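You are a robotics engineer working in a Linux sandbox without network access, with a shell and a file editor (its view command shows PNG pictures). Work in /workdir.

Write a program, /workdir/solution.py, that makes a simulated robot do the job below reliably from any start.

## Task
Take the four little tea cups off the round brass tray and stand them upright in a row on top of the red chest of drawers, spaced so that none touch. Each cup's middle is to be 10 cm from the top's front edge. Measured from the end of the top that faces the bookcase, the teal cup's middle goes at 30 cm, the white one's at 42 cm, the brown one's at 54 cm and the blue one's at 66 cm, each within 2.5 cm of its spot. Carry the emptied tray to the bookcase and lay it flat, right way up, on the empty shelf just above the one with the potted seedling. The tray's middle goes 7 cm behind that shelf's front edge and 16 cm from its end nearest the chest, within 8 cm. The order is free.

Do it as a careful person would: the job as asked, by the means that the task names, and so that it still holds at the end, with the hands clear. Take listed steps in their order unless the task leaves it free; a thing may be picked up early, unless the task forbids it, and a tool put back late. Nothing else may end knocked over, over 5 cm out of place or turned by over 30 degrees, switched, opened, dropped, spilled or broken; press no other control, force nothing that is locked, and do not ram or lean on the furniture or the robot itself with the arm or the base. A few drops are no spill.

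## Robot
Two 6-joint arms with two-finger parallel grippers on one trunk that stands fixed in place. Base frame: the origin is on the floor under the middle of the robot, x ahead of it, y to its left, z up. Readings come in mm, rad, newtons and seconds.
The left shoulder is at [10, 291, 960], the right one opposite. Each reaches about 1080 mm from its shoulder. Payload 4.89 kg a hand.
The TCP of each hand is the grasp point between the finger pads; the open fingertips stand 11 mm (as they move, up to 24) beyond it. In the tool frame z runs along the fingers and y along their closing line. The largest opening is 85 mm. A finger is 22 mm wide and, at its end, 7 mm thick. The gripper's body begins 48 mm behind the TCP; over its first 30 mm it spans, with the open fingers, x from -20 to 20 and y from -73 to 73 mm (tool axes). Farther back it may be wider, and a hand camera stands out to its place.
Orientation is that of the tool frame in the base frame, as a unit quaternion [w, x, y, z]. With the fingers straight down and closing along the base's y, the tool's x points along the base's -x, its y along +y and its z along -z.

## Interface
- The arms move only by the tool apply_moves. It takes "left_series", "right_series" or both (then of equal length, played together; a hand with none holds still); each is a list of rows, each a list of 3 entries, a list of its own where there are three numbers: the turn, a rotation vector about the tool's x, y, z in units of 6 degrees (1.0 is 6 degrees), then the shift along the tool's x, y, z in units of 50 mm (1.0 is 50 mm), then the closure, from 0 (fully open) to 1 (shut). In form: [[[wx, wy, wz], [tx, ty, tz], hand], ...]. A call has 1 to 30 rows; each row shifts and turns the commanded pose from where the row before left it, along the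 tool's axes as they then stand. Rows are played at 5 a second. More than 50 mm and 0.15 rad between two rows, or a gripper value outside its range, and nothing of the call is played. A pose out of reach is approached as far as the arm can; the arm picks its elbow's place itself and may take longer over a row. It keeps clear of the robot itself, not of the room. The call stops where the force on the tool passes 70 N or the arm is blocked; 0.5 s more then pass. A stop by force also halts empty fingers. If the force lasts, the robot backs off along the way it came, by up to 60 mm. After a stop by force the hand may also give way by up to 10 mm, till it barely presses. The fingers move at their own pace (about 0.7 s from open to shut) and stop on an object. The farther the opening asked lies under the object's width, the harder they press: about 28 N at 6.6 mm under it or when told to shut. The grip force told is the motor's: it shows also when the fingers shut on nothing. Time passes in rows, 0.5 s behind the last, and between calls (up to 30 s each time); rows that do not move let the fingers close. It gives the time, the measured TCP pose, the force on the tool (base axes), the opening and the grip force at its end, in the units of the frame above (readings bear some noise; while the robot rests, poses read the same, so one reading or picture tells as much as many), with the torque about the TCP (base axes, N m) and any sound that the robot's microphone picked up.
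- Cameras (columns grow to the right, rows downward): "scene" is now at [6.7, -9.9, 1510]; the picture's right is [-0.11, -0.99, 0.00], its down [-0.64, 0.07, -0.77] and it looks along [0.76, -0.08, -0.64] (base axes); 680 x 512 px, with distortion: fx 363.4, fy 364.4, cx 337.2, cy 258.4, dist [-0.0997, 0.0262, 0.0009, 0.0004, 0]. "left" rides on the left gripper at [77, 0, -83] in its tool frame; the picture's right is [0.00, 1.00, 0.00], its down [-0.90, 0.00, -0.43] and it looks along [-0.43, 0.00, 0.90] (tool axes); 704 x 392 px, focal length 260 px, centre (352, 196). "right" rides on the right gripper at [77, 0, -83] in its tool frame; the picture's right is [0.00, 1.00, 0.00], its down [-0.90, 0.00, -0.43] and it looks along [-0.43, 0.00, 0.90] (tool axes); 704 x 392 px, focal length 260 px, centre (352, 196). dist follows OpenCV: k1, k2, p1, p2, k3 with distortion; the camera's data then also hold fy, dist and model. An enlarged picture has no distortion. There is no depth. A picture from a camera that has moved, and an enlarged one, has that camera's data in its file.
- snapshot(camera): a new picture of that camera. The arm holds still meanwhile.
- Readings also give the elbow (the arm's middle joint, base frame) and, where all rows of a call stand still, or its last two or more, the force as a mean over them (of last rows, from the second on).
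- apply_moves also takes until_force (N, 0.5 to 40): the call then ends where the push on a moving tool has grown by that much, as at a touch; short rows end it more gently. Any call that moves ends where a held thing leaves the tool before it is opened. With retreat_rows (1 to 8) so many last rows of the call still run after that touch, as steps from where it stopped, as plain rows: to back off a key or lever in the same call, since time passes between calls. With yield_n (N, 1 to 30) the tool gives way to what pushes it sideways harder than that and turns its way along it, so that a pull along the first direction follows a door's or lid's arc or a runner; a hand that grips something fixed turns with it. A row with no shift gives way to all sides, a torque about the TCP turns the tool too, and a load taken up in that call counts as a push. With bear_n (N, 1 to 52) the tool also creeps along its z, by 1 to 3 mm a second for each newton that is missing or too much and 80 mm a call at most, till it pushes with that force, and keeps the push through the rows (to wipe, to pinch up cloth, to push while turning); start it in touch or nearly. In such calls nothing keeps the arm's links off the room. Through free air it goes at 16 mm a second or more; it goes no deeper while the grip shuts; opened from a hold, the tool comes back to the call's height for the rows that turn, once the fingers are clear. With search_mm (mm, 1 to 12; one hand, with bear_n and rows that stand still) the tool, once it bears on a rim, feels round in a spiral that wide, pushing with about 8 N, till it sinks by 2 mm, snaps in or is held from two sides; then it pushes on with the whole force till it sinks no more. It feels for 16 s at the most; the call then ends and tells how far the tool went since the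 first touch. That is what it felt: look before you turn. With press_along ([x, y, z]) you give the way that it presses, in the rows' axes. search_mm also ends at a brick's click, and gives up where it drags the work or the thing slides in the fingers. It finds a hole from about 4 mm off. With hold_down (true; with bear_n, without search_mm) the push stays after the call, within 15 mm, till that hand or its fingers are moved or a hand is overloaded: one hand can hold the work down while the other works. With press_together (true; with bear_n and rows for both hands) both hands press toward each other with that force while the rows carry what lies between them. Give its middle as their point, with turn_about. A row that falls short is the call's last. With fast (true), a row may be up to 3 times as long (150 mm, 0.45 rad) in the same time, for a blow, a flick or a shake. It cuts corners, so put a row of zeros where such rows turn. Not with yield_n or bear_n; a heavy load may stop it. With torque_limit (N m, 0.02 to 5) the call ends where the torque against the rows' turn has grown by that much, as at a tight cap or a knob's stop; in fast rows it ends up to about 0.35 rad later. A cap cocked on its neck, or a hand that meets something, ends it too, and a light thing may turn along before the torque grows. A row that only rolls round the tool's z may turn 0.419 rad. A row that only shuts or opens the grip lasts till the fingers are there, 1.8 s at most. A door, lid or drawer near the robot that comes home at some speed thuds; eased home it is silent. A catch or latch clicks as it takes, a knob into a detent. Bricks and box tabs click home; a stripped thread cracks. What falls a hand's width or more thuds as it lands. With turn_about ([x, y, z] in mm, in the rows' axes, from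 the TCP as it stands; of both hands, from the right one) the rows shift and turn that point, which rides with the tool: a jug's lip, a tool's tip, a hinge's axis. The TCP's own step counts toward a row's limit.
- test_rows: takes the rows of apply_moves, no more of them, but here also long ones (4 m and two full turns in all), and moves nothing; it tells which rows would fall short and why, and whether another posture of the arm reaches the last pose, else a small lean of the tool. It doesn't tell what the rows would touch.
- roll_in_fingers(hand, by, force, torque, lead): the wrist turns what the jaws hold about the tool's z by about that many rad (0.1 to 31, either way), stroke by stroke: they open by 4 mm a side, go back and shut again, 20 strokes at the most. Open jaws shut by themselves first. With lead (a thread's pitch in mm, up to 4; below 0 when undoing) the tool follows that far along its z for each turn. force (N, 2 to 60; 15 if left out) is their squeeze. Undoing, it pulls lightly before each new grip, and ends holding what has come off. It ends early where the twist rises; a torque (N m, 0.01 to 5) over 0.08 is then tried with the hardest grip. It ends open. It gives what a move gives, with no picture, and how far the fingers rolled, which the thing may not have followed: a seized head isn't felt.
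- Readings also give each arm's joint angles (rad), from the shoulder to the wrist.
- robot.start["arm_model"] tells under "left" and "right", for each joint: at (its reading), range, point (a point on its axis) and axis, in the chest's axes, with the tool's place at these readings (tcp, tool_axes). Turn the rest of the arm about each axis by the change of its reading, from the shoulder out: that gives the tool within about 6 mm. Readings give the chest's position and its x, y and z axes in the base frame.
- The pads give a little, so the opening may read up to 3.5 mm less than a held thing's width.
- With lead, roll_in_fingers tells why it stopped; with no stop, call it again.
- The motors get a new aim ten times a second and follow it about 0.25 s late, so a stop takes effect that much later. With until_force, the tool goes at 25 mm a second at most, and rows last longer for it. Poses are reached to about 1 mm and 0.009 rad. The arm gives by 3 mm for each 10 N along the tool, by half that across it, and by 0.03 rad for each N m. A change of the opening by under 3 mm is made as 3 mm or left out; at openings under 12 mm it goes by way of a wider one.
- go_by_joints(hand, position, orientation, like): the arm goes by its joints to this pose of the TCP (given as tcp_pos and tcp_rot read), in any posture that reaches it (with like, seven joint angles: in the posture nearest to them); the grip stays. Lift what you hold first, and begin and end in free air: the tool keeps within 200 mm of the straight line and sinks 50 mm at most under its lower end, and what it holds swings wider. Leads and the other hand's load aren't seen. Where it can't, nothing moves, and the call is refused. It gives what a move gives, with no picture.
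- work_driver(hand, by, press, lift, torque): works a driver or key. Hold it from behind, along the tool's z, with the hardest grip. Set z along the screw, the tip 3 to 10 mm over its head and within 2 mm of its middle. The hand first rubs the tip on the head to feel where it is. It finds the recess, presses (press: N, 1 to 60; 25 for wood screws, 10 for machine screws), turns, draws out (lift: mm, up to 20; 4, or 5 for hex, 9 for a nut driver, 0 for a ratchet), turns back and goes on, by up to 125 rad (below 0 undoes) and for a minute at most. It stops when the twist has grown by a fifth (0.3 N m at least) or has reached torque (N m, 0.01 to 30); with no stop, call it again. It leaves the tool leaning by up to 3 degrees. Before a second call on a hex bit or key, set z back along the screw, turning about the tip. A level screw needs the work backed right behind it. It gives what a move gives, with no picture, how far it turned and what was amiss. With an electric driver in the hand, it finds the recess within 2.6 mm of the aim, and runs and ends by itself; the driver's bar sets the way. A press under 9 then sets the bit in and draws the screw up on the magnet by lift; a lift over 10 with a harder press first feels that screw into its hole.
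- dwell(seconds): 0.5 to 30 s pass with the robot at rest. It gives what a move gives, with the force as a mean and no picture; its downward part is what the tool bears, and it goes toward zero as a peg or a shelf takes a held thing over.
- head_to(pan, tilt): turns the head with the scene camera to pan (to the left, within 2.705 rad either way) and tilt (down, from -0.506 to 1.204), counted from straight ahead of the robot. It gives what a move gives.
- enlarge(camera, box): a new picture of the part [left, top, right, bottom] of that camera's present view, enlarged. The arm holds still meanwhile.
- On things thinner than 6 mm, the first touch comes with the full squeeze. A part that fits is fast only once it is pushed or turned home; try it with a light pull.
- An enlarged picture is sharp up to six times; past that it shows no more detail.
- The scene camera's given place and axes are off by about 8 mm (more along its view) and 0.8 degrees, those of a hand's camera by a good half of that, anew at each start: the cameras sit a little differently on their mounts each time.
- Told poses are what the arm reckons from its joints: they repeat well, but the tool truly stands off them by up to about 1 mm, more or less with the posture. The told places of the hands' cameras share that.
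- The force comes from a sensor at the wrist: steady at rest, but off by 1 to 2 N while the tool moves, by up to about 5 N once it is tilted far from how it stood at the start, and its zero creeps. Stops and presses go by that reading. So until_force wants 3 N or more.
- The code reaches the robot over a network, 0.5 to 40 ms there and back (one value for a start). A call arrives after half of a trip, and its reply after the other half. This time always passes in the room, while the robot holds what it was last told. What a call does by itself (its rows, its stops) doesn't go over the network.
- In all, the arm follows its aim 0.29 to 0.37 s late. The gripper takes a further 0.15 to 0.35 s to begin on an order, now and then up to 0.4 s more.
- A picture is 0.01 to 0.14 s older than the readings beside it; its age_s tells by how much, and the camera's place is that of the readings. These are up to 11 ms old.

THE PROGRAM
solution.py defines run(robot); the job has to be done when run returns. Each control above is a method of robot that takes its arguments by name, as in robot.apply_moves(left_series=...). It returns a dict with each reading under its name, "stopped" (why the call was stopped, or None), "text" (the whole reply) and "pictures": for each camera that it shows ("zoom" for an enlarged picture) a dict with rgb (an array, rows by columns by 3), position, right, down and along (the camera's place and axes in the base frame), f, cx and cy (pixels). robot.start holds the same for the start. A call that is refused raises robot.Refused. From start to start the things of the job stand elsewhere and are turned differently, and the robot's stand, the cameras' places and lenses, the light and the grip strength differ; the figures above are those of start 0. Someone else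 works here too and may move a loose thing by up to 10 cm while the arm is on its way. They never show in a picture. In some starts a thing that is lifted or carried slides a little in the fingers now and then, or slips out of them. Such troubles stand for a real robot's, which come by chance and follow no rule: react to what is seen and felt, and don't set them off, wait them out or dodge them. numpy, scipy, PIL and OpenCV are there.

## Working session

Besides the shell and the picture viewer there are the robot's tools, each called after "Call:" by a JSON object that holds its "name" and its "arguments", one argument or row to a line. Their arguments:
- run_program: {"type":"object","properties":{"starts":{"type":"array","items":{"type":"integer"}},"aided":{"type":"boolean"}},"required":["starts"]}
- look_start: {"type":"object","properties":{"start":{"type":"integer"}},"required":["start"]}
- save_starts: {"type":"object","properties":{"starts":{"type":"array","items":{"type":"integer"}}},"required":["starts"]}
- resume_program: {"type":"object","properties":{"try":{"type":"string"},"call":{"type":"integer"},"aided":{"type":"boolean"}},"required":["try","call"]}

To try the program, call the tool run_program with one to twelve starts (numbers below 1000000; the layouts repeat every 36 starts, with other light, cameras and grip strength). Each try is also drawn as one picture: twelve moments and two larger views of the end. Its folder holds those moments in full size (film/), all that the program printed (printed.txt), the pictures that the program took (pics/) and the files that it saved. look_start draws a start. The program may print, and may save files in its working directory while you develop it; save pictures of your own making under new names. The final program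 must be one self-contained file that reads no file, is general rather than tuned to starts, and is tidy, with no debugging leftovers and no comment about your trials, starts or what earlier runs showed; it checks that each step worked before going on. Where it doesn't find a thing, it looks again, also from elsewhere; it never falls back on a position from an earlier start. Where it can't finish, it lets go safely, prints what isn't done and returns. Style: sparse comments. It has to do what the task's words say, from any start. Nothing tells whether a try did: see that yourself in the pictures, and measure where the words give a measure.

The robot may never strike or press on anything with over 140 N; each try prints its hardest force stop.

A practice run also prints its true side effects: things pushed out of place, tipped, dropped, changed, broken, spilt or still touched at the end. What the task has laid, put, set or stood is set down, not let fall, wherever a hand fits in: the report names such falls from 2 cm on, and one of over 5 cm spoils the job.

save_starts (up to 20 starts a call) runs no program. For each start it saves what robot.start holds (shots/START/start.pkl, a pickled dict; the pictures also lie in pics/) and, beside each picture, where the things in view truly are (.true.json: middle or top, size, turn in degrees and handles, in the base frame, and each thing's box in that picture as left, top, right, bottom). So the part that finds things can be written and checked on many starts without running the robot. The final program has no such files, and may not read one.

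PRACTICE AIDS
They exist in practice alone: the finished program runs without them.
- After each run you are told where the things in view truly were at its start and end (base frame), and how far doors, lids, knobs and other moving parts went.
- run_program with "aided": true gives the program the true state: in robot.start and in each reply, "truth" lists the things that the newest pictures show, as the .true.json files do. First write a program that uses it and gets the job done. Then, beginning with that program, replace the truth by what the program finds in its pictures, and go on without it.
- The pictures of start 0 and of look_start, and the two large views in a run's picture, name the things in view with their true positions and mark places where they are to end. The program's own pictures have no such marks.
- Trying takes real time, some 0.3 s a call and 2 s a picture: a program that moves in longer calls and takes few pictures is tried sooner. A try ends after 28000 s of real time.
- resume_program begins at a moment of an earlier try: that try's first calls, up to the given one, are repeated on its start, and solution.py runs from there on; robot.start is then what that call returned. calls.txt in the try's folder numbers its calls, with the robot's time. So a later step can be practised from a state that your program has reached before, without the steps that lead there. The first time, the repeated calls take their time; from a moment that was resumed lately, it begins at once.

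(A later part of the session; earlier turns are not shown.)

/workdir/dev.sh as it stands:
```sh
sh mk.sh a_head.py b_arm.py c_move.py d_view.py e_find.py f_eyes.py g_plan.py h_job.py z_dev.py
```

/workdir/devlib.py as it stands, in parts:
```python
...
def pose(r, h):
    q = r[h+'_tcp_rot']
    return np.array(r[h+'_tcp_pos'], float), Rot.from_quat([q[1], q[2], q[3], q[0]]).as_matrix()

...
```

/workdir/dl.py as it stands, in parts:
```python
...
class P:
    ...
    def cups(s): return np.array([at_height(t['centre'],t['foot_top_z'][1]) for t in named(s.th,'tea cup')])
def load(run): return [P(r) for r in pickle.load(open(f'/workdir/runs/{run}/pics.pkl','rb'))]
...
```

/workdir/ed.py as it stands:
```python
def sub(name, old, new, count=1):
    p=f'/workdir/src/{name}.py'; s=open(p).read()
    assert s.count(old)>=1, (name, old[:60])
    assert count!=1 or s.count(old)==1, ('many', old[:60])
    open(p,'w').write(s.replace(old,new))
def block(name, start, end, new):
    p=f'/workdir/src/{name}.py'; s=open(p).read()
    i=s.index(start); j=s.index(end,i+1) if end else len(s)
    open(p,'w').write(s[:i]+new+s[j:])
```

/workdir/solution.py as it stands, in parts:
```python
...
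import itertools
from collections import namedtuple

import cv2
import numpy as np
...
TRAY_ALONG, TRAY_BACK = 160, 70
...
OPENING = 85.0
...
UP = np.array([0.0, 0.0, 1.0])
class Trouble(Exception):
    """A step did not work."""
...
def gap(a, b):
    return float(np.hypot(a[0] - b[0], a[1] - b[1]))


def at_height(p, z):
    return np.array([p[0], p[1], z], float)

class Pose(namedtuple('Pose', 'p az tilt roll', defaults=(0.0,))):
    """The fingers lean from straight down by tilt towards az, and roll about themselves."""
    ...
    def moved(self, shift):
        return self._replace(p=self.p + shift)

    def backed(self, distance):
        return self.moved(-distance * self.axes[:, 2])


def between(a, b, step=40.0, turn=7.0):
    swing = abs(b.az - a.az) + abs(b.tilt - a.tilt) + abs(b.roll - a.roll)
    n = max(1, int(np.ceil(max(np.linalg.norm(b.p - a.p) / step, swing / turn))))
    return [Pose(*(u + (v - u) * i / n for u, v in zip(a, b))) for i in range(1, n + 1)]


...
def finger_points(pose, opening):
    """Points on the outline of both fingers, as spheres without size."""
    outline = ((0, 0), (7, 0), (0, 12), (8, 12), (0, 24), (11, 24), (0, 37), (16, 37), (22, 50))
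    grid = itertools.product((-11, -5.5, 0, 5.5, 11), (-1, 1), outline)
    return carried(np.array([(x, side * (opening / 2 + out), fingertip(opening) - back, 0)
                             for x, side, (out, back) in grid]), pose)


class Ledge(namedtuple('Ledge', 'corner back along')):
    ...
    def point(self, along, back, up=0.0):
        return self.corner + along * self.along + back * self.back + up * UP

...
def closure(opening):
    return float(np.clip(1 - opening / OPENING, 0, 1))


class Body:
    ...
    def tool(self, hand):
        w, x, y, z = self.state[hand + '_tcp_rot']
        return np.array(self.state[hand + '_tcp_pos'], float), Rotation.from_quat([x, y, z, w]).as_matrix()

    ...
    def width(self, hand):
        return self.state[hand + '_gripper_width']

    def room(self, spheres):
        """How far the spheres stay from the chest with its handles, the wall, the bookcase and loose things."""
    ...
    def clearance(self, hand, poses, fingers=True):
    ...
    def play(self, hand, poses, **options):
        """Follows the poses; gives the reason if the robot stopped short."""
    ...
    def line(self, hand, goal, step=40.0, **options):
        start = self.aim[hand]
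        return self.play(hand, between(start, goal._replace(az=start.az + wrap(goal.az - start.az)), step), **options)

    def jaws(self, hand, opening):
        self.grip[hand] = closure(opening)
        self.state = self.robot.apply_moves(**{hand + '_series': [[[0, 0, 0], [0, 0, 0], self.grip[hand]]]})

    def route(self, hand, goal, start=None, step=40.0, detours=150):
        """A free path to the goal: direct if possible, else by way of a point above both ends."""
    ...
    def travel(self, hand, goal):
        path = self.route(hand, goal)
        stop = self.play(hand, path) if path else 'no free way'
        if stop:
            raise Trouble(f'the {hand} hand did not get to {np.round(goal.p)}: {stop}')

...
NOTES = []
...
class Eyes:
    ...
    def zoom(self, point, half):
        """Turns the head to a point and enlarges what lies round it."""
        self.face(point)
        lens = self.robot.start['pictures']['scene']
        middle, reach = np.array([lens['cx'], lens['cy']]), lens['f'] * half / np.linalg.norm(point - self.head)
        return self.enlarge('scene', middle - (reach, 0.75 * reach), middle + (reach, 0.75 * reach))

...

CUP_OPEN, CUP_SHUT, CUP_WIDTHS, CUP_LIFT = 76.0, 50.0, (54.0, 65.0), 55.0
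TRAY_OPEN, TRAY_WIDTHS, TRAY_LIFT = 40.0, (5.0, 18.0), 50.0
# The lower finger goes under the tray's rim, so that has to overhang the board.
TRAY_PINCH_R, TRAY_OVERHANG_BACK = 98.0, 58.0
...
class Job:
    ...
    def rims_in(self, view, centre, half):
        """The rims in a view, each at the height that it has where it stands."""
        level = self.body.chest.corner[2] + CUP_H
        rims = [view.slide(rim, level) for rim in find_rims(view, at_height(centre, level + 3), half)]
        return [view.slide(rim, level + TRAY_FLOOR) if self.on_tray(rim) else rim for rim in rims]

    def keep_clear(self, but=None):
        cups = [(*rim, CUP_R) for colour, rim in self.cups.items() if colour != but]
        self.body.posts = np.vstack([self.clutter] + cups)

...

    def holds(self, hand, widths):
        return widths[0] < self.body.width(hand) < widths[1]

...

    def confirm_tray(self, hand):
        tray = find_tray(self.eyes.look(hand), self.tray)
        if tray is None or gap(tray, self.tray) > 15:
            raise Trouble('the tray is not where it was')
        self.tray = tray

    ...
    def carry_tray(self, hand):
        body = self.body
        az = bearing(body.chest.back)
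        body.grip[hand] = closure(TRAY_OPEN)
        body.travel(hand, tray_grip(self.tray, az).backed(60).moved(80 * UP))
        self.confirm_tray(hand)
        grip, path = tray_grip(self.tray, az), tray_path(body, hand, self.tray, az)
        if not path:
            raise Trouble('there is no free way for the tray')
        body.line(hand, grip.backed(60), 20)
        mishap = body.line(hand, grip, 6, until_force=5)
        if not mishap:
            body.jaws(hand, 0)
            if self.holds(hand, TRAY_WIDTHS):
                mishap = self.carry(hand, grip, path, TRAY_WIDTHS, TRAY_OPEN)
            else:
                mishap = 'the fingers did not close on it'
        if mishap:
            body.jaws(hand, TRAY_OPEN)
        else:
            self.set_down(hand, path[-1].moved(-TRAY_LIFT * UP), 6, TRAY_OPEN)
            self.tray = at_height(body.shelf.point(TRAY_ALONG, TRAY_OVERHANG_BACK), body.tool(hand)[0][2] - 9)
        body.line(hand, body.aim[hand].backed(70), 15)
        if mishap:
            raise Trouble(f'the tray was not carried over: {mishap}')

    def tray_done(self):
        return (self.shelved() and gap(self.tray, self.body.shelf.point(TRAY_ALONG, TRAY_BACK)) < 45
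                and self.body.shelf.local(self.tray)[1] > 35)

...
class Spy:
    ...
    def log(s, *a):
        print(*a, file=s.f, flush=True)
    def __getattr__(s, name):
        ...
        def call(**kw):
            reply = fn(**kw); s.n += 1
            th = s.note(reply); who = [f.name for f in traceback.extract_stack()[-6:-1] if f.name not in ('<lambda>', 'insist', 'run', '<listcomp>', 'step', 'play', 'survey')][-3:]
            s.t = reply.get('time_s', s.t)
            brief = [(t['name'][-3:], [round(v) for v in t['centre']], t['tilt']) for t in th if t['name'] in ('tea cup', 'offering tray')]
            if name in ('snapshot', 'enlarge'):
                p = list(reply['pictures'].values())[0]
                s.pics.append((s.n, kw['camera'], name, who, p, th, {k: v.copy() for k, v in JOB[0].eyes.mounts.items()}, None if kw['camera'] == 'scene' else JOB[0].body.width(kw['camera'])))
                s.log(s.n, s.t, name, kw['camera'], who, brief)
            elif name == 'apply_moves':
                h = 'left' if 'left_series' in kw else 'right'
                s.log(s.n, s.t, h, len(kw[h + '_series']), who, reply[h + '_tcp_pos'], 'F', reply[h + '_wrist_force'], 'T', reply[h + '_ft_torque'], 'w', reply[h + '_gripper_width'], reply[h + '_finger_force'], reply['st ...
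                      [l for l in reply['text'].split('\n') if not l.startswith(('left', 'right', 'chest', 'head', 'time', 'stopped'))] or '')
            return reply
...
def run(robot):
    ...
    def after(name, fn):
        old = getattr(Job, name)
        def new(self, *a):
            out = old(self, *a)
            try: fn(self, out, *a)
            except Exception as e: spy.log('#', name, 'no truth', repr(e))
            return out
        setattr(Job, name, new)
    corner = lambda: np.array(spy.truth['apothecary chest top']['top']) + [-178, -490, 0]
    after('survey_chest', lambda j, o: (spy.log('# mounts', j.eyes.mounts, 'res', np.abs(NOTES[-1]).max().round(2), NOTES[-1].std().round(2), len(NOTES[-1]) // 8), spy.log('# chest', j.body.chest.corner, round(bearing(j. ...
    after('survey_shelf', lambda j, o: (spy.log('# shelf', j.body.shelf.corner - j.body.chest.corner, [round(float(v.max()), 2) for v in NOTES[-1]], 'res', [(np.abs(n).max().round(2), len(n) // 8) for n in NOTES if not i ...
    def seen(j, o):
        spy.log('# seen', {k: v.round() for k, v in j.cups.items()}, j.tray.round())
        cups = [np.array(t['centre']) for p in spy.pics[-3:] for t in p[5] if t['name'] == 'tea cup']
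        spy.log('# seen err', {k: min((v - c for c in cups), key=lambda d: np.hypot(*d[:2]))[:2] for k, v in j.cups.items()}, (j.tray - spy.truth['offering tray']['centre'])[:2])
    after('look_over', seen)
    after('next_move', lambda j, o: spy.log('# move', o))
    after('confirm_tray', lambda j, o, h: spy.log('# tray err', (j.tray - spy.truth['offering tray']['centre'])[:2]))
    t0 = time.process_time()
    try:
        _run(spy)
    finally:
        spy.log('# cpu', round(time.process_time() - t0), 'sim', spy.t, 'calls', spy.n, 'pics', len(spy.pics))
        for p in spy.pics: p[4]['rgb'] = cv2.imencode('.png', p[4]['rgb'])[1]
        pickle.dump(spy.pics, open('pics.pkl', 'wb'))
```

View /workdir/pics/m.png

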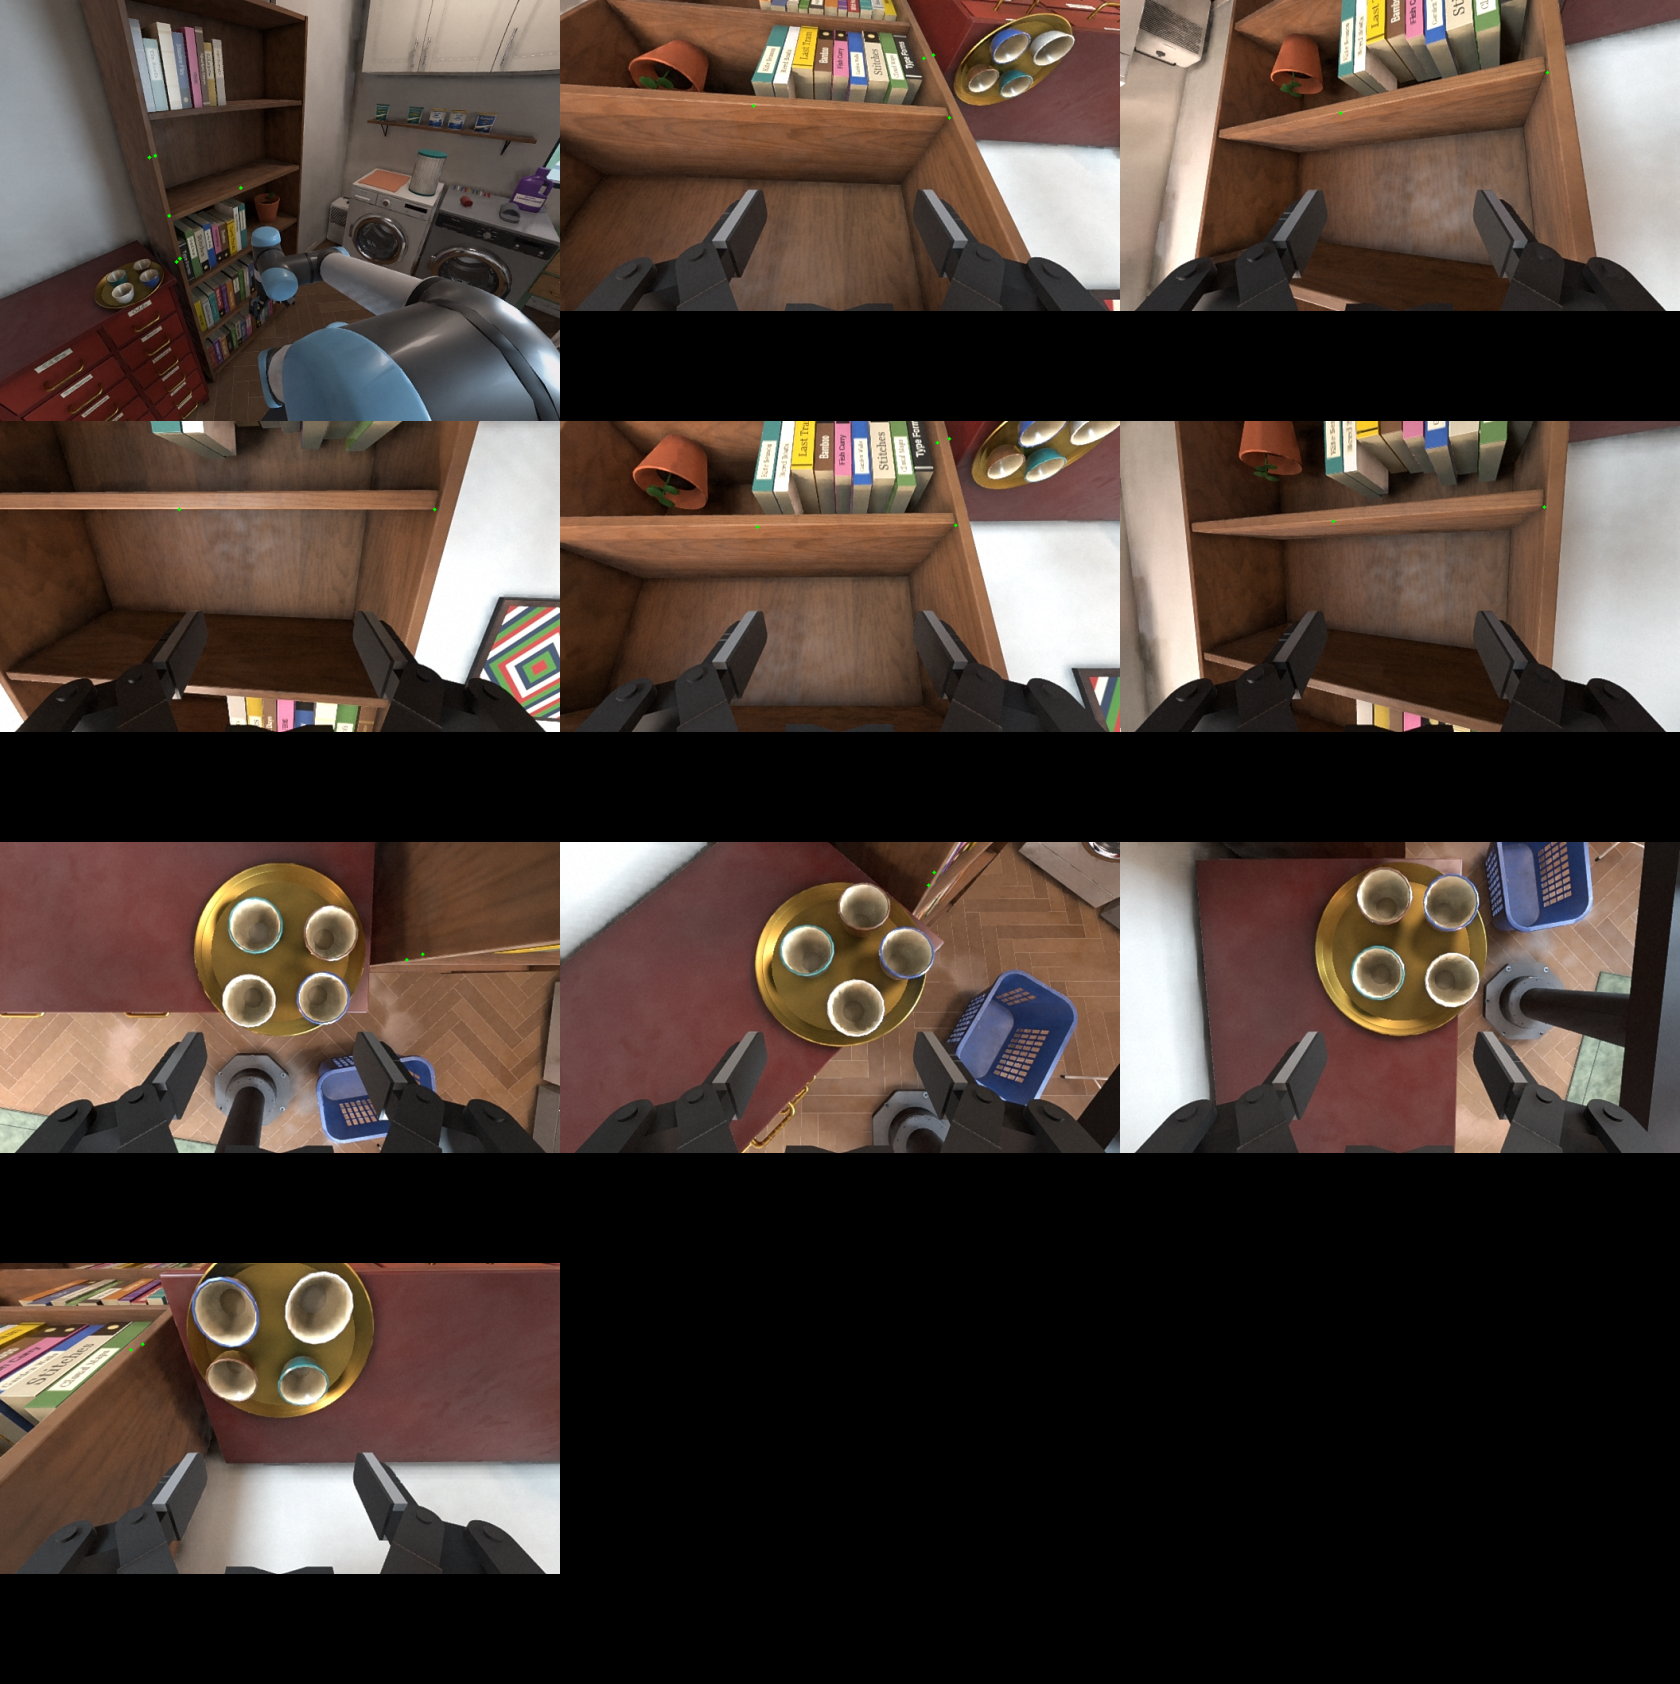

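```bash
cd /workdir && for s in 2 6 11 15; do grep -E "carry_tray|draw_tray" runs/012_start$s/dev.txt | cut -c1-200 | tail -14; echo; done | head -34
```

```text
158 258.3 right 7 ['draw_tray', 'line'] [609.2, -168.2, 983.6] F [2.4, 0.7, 1.1] T [-0.11, -0.05, -0.01] w 40.5 0.1  
159 259.1 right 1 ['draw_tray', 'line'] [617.3, -168.9, 981.4] F [0.3, 1.1, -0.7] T [-0.17, 0.05, -0.04] w 40.5 0.1  
160 260.2 right 2 ['draw_tray', 'line'] [617.6, -167.4, 1052.8] F [0.2, 1.0, -0.8] T [-0.14, 0.01, -0.05] w 40.5 0.1  
168 272.4 right 23 ['carry_tray', 'travel'] [540.6, -168.9, 1059.3] F [0.1, 4.9, -0.9] T [-0.29, -0.1, -0.66] w 40.5 0.0  
170 274.8 right 5 ['carry_tray', 'line'] [539.8, -168.5, 979.3] F [0.0, 5.0, -1.0] T [-0.27, -0.1, -0.66] w 40.5 0.2  
171 277.9 right 11 ['carry_tray', 'line'] [597.1, -169.6, 959.2] F [0.4, 5.4, -0.9] T [-0.3, -0.09, -0.73] w 40.5 0.2  
172 279.3 right 1 ['carry_tray', 'jaws'] [597.3, -169.6, 959.0] F [0.9, 5.5, -0.5] T [-0.06, 0.26, -0.77] w 8.8 30.4  
173 281.0 right 5 ['carry_tray', 'carry'] [595.9, -168.6, 984.4] F [0.7, 5.0, -5.8] T [-0.29, 0.45, -0.7] w 8.8 30.9  
174 287.6 right 30 ['carry_tray', 'carry'] [488.5, -326.1, 1199.3] F [0.9, 5.5, -7.6] T [-0.28, 0.21, -0.74] w 8.8 30.4  
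175 292.6 right 21 ['carry_tray', 'carry'] [678.3, -498.6, 1198.8] F [0.5, 5.4, -7.5] T [-0.3, 0.21, -0.73] w 8.8 31.0  
176 295.0 right 8 ['carry_tray', 'set_down', 'line'] [677.5, -497.6, 1161.1] F [1.0, 5.4, -6.9] T [-0.25, 0.3, -0.73] w 8.8 31.0  
177 297.1 right 11 ['carry_tray', 'set_down', 'line'] [678.7, -498.3, 1149.7] F [0.9, 5.5, -3.9] T [-0.15, 0.12, -0.73] w 9.2 30.0 stopped in row 8 (right hand): the force on the tool changed by as mu
178 298.5 right 1 ['carry_tray', 'set_down', 'jaws'] [678.7, -498.3, 1149.8] F [0.7, 5.1, -2.1] T [-0.34, -0.22, -0.68] w 40.5 0.0  
179 300.1 right 5 ['carry_tray', 'line'] [614.3, -484.6, 1173.7] F [0.8, 5.2, -1.9] T [-0.34, -0.18, -0.71] w 40.5 0.0  

156 260.6 right 8 ['draw_tray', 'line'] [661.0, -142.5, 983.8] F [0.5, -0.8, 2.4] T [0.14, -0.22, 0.01] w 40.1 0.6  
157 261.4 right 1 ['draw_tray', 'line'] [668.4, -142.9, 981.0] F [-0.8, -0.8, -0.4] T [0.11, -0.15, 0.0] w 39.4 0.0  
158 262.4 right 2 ['draw_tray', 'line'] [669.5, -142.7, 1053.2] F [-1.1, -1.2, -0.6] T [0.18, -0.19, 0.0] w 39.4 0.1  
166 275.0 right 23 ['carry_tray', 'travel'] [591.5, -143.7, 1059.3] F [-4.3, -4.7, -1.9] T [0.34, -0.55, 0.53] w 39.4 0.1  
168 277.4 right 5 ['carry_tray', 'line'] [588.6, -142.3, 979.9] F [-4.0, -4.7, -1.6] T [0.34, -0.47, 0.54] w 39.4 0.2  
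169 280.4 right 11 ['carry_tray', 'line'] [644.6, -140.7, 959.7] F [-3.5, -4.8, -1.6] T [0.34, -0.46, 0.55] w 39.4 0.1  
170 282.7 right 1 ['carry_tray', 'jaws'] [644.8, -141.1, 960.5] F [-4.0, -4.6, -1.9] T [0.36, -0.02, 0.52] w 8.8 40.4  
171 285.2 right 5 ['carry_tray', 'carry'] [643.6, -141.6, 984.1] F [-3.9, -4.7, -6.4] T [0.33, 0.04, 0.52] w 8.8 40.4  
172 291.8 right 30 ['carry_tray', 'carry'] [530.4, -305.3, 1200.3] F [-4.5, -4.2, -6.7] T [0.4, -0.02, 0.6] w 8.5 41.2  
173 296.4 right 20 ['carry_tray', 'carry'] [725.0, -450.2, 1200.7] F [-4.4, -4.3, -7.0] T [0.37, -0.06, 0.56] w 8.5 40.6  
174 298.7 right 8 ['carry_tray', 'set_down', 'line'] [724.7, -449.5, 1161.1] F [-4.1, -3.9, -6.8] T [0.36, -0.02, 0.54] w 7.5 40.8  
175 300.8 right 11 ['carry_tray', 'set_down', 'line'] [724.8, -450.3, 1150.0] F [-4.4, -4.0, -5.0] T [0.43, -0.1, 0.58] w 7.5 41.2 stopped in row 8 (right hand): the force on the tool changed by as mu
176 302.2 right 1 ['carry_tray', 'set_down', 'jaws'] [724.9, -450.3, 1150.2] F [-4.2, -4.3, -1.6] T [0.28, -0.48, 0.58] w 40.1 0.0  
177 303.8 right 5 ['carry_tray', 'line'] [659.8, -437.1, 1174.0] F [-4.1, -4.0, -1.9] T [0.27, -0.54, 0.54] w 40.1 0.1  

177 292.8 right 6 ['draw_tray', 'line'] [560.0, -220.0, 984.2] F [3.5, 0.4, 1.4] T [-0.01, 0.06, 0.02] w 40.0 0.4  
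178 293.7 right 1 ['draw_tray', 'line'] [567.7, -220.4, 981.1] F [-0.4, -0.3, -0.9] T [0.01, -0.08, 0.0] w 40.0 0.0  
179 294.8 right 2 ['draw_tray', 'line'] [567.5, -219.6, 1053.5] F [-0.1, 0.1, -1.1] T [-0.02, -0.07, -0.01] w 40.0 0.0  
187 306.9 right 23 ['carry_tray', 'travel'] [491.7, -219.3, 1058.9] F [0.2, 3.0, 1.0] T [-0.24, 0.15, -0.42] w 40.0 0.1  
```

```bash
cd /workdir && cp -r src src_012 && cat > e1.py <<'E'
from ed import *
sub('a_head','from collections import namedtuple\n','from collections import namedtuple\nfrom contextlib import contextmanager\n')
block('g_plan','CUP_OPEN, CUP_SHUT','# The lower finger','''Load = namedtuple('Load', 'open shut widths lift')
CUP = Load(open=76.0, shut=50.0, widths=(54.0, 65.0), lift=55.0)
TRAY = Load(open=40.0, shut=0.0, widths=(5.0, 18.0), lift=50.0)
''')
for a,b in (('CUP_OPEN','CUP.open'),('CUP_LIFT','CUP.lift'),('TRAY_LIFT','TRAY.lift')):
    sub('g_plan',a,b,0)
block('h_job','    def holds(','    def confirm_tray','''    def holds(self, hand, load):
        return load.widths[0] < self.body.width(hand) < load.widths[1]

    def carry(self, hand, load, path, **options):
        stop = self.body.play(hand, path, **options)
        if not self.holds(hand, load):
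            raise Trouble('the load slid out of the fingers')
        if stop:
            raise Trouble(f'the load met something ({stop})')

    def set_down(self, hand, rest, force):
        """Lowers what the hand holds till it is borne, which should be about at the given pose."""
        if not self.body.line(hand, rest.moved(12 * UP), 5, until_force=force):
            self.body.line(hand, rest.moved(-14 * UP), 2.5, until_force=force)

    @contextmanager
    def holding(self, hand, load, grip):
        """Grips a thing and lifts it gently; if the work with it fails, puts it back and lets go."""
        body = self.body
        if body.line(hand, grip, 6, until_force=5):
            raise Trouble('the fingers met something on their way in')
        body.trail = []
        try:
            body.jaws(hand, load.shut)
            if not self.holds(hand, load):
                raise Trouble('the fingers did not close on the load')
            self.carry(hand, load, between(grip, grip.moved(25 * UP), 5))
            yield
        except Exception:
            if self.holds(hand, load):
                body.play(hand, body.trail[:2:-1])
                self.set_down(hand, grip, 6)
            body.jaws(hand, load.open)
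            raise

    def aim_at_cup(self, hand, colour, pick):
        """Looks from above the grip, and from nearer; gives the grip for where the cup is seen."""
        body = self.body
        for height in (90, 40):
            body.line(hand, pick.moved(height * UP))
            known, found = dict(self.cups), set()
            for rim in self.rims_in(self.eyes.look(hand), known[colour], 130):
                name = min(known, key=lambda name: gap(known[name], rim))
                found.add(name if gap(known[name], rim) < 12 else None)
                self.cups[name] = rim
            self.keep_clear(but=colour)
            turned = [Pose(self.cups[colour], pick.az + turn, pick.tilt).backed(-5) for turn in (0, -5, 5, -10, 10)]
            turned = [pose for pose in turned if body.clearance(hand, [pose], fingers=False) > 8
                      and body.room(finger_points(pose, CUP.open)) > 2]
            if None in found or colour not in found or not turned:
                raise Trouble(f'the {colour} cup or its neighbour is not where it was')
            pick = turned[0]
        return pick

    def confirm_neighbours(self, hand, colour, goal):
        """Makes sure that no cup has been moved from near the goal, perhaps onto it."""
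        unseen = [rim for other, rim in self.cups.items() if other != colour and gap(rim, goal) < 175]
        for look in (lambda: self.eyes.look(hand), lambda: self.eyes.zoom(goal, 200)):
            rims = self.rims_in(look(), goal, 200)
            NOTES.append([min([round(gap(rim, other)) for other in rims] + [999]) for rim in unseen])
            unseen = [rim for rim in unseen if all(gap(rim, other) > 15 for other in rims)]

    def move_cup(self, move):
        body, (colour, hand, pick, drop) = self.body, move
        self.keep_clear(but=colour)
        body.grip[hand] = closure(CUP.open)
        body.travel(hand, pick.moved(90 * UP))
        try:
            pick = self.aim_at_cup(hand, colour, pick)
            lifted = pick.moved(CUP.lift * UP)
            path = body.route(hand, drop.moved(CUP.lift * UP), lifted, 25, 0)
            if not path:
                raise Trouble(f'there is no free way for the {colour} cup')
            body.line(hand, pick.moved(30 * UP))
            with self.holding(hand, CUP, pick):
                self.carry(hand, CUP, between(pick.moved(25 * UP), lifted, 8) + path)
                self.confirm_neighbours(hand, colour, drop.backed(5).p)
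                self.carry(hand, CUP, between(path[-1], path[-1].moved((12 - CUP.lift) * UP), 5), until_force=4)
                body.line(hand, drop.moved(-14 * UP), 2.5, until_force=4)
            body.jaws(hand, OPENING)
        finally:
            body.line(hand, body.aim[hand]._replace(p=at_height(body.aim[hand].p, pick.p[2] + 80)), 20)

''')
block('h_job','        mishap = body.line(hand, grip, 6, until_force=5)','    def tray_done','''        try:
            with self.holding(hand, TRAY, grip):
                self.carry(hand, TRAY, path)
                self.set_down(hand, path[-1].moved(-TRAY.lift * UP), 6)
            body.jaws(hand, TRAY.open)
            self.tray = at_height(body.shelf.point(TRAY_ALONG, TRAY_OVERHANG_BACK), body.tool(hand)[0][2] - 9)
        finally:
            body.line(hand, body.aim[hand].backed(70), 15)

''')
sub('h_job','TRAY_OPEN','TRAY.open',0)
sub('z_dev',"    after('next_move'","    after('confirm_neighbours', lambda j, o, *a: spy.log('# neighbours', NOTES[-2], NOTES[-1]))\n    after('next_move'")
sub('z_dev',"for n in NOTES if not isinstance(n, tuple)","for n in NOTES if isinstance(n, np.ndarray)")
sub('z_dev',"'play', 'survey')","'play', 'survey', '__enter__', '__exit__', 'new')")
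E
python e1.py && sh dev.sh && python -m pyflakes solution.py 2>&1 | head; grep -n "CUP_OPEN\|CUP_SHUT\|WIDTHS\|_LIFT" solution.py
```

```text
python3.13: No module named pyflakes
```

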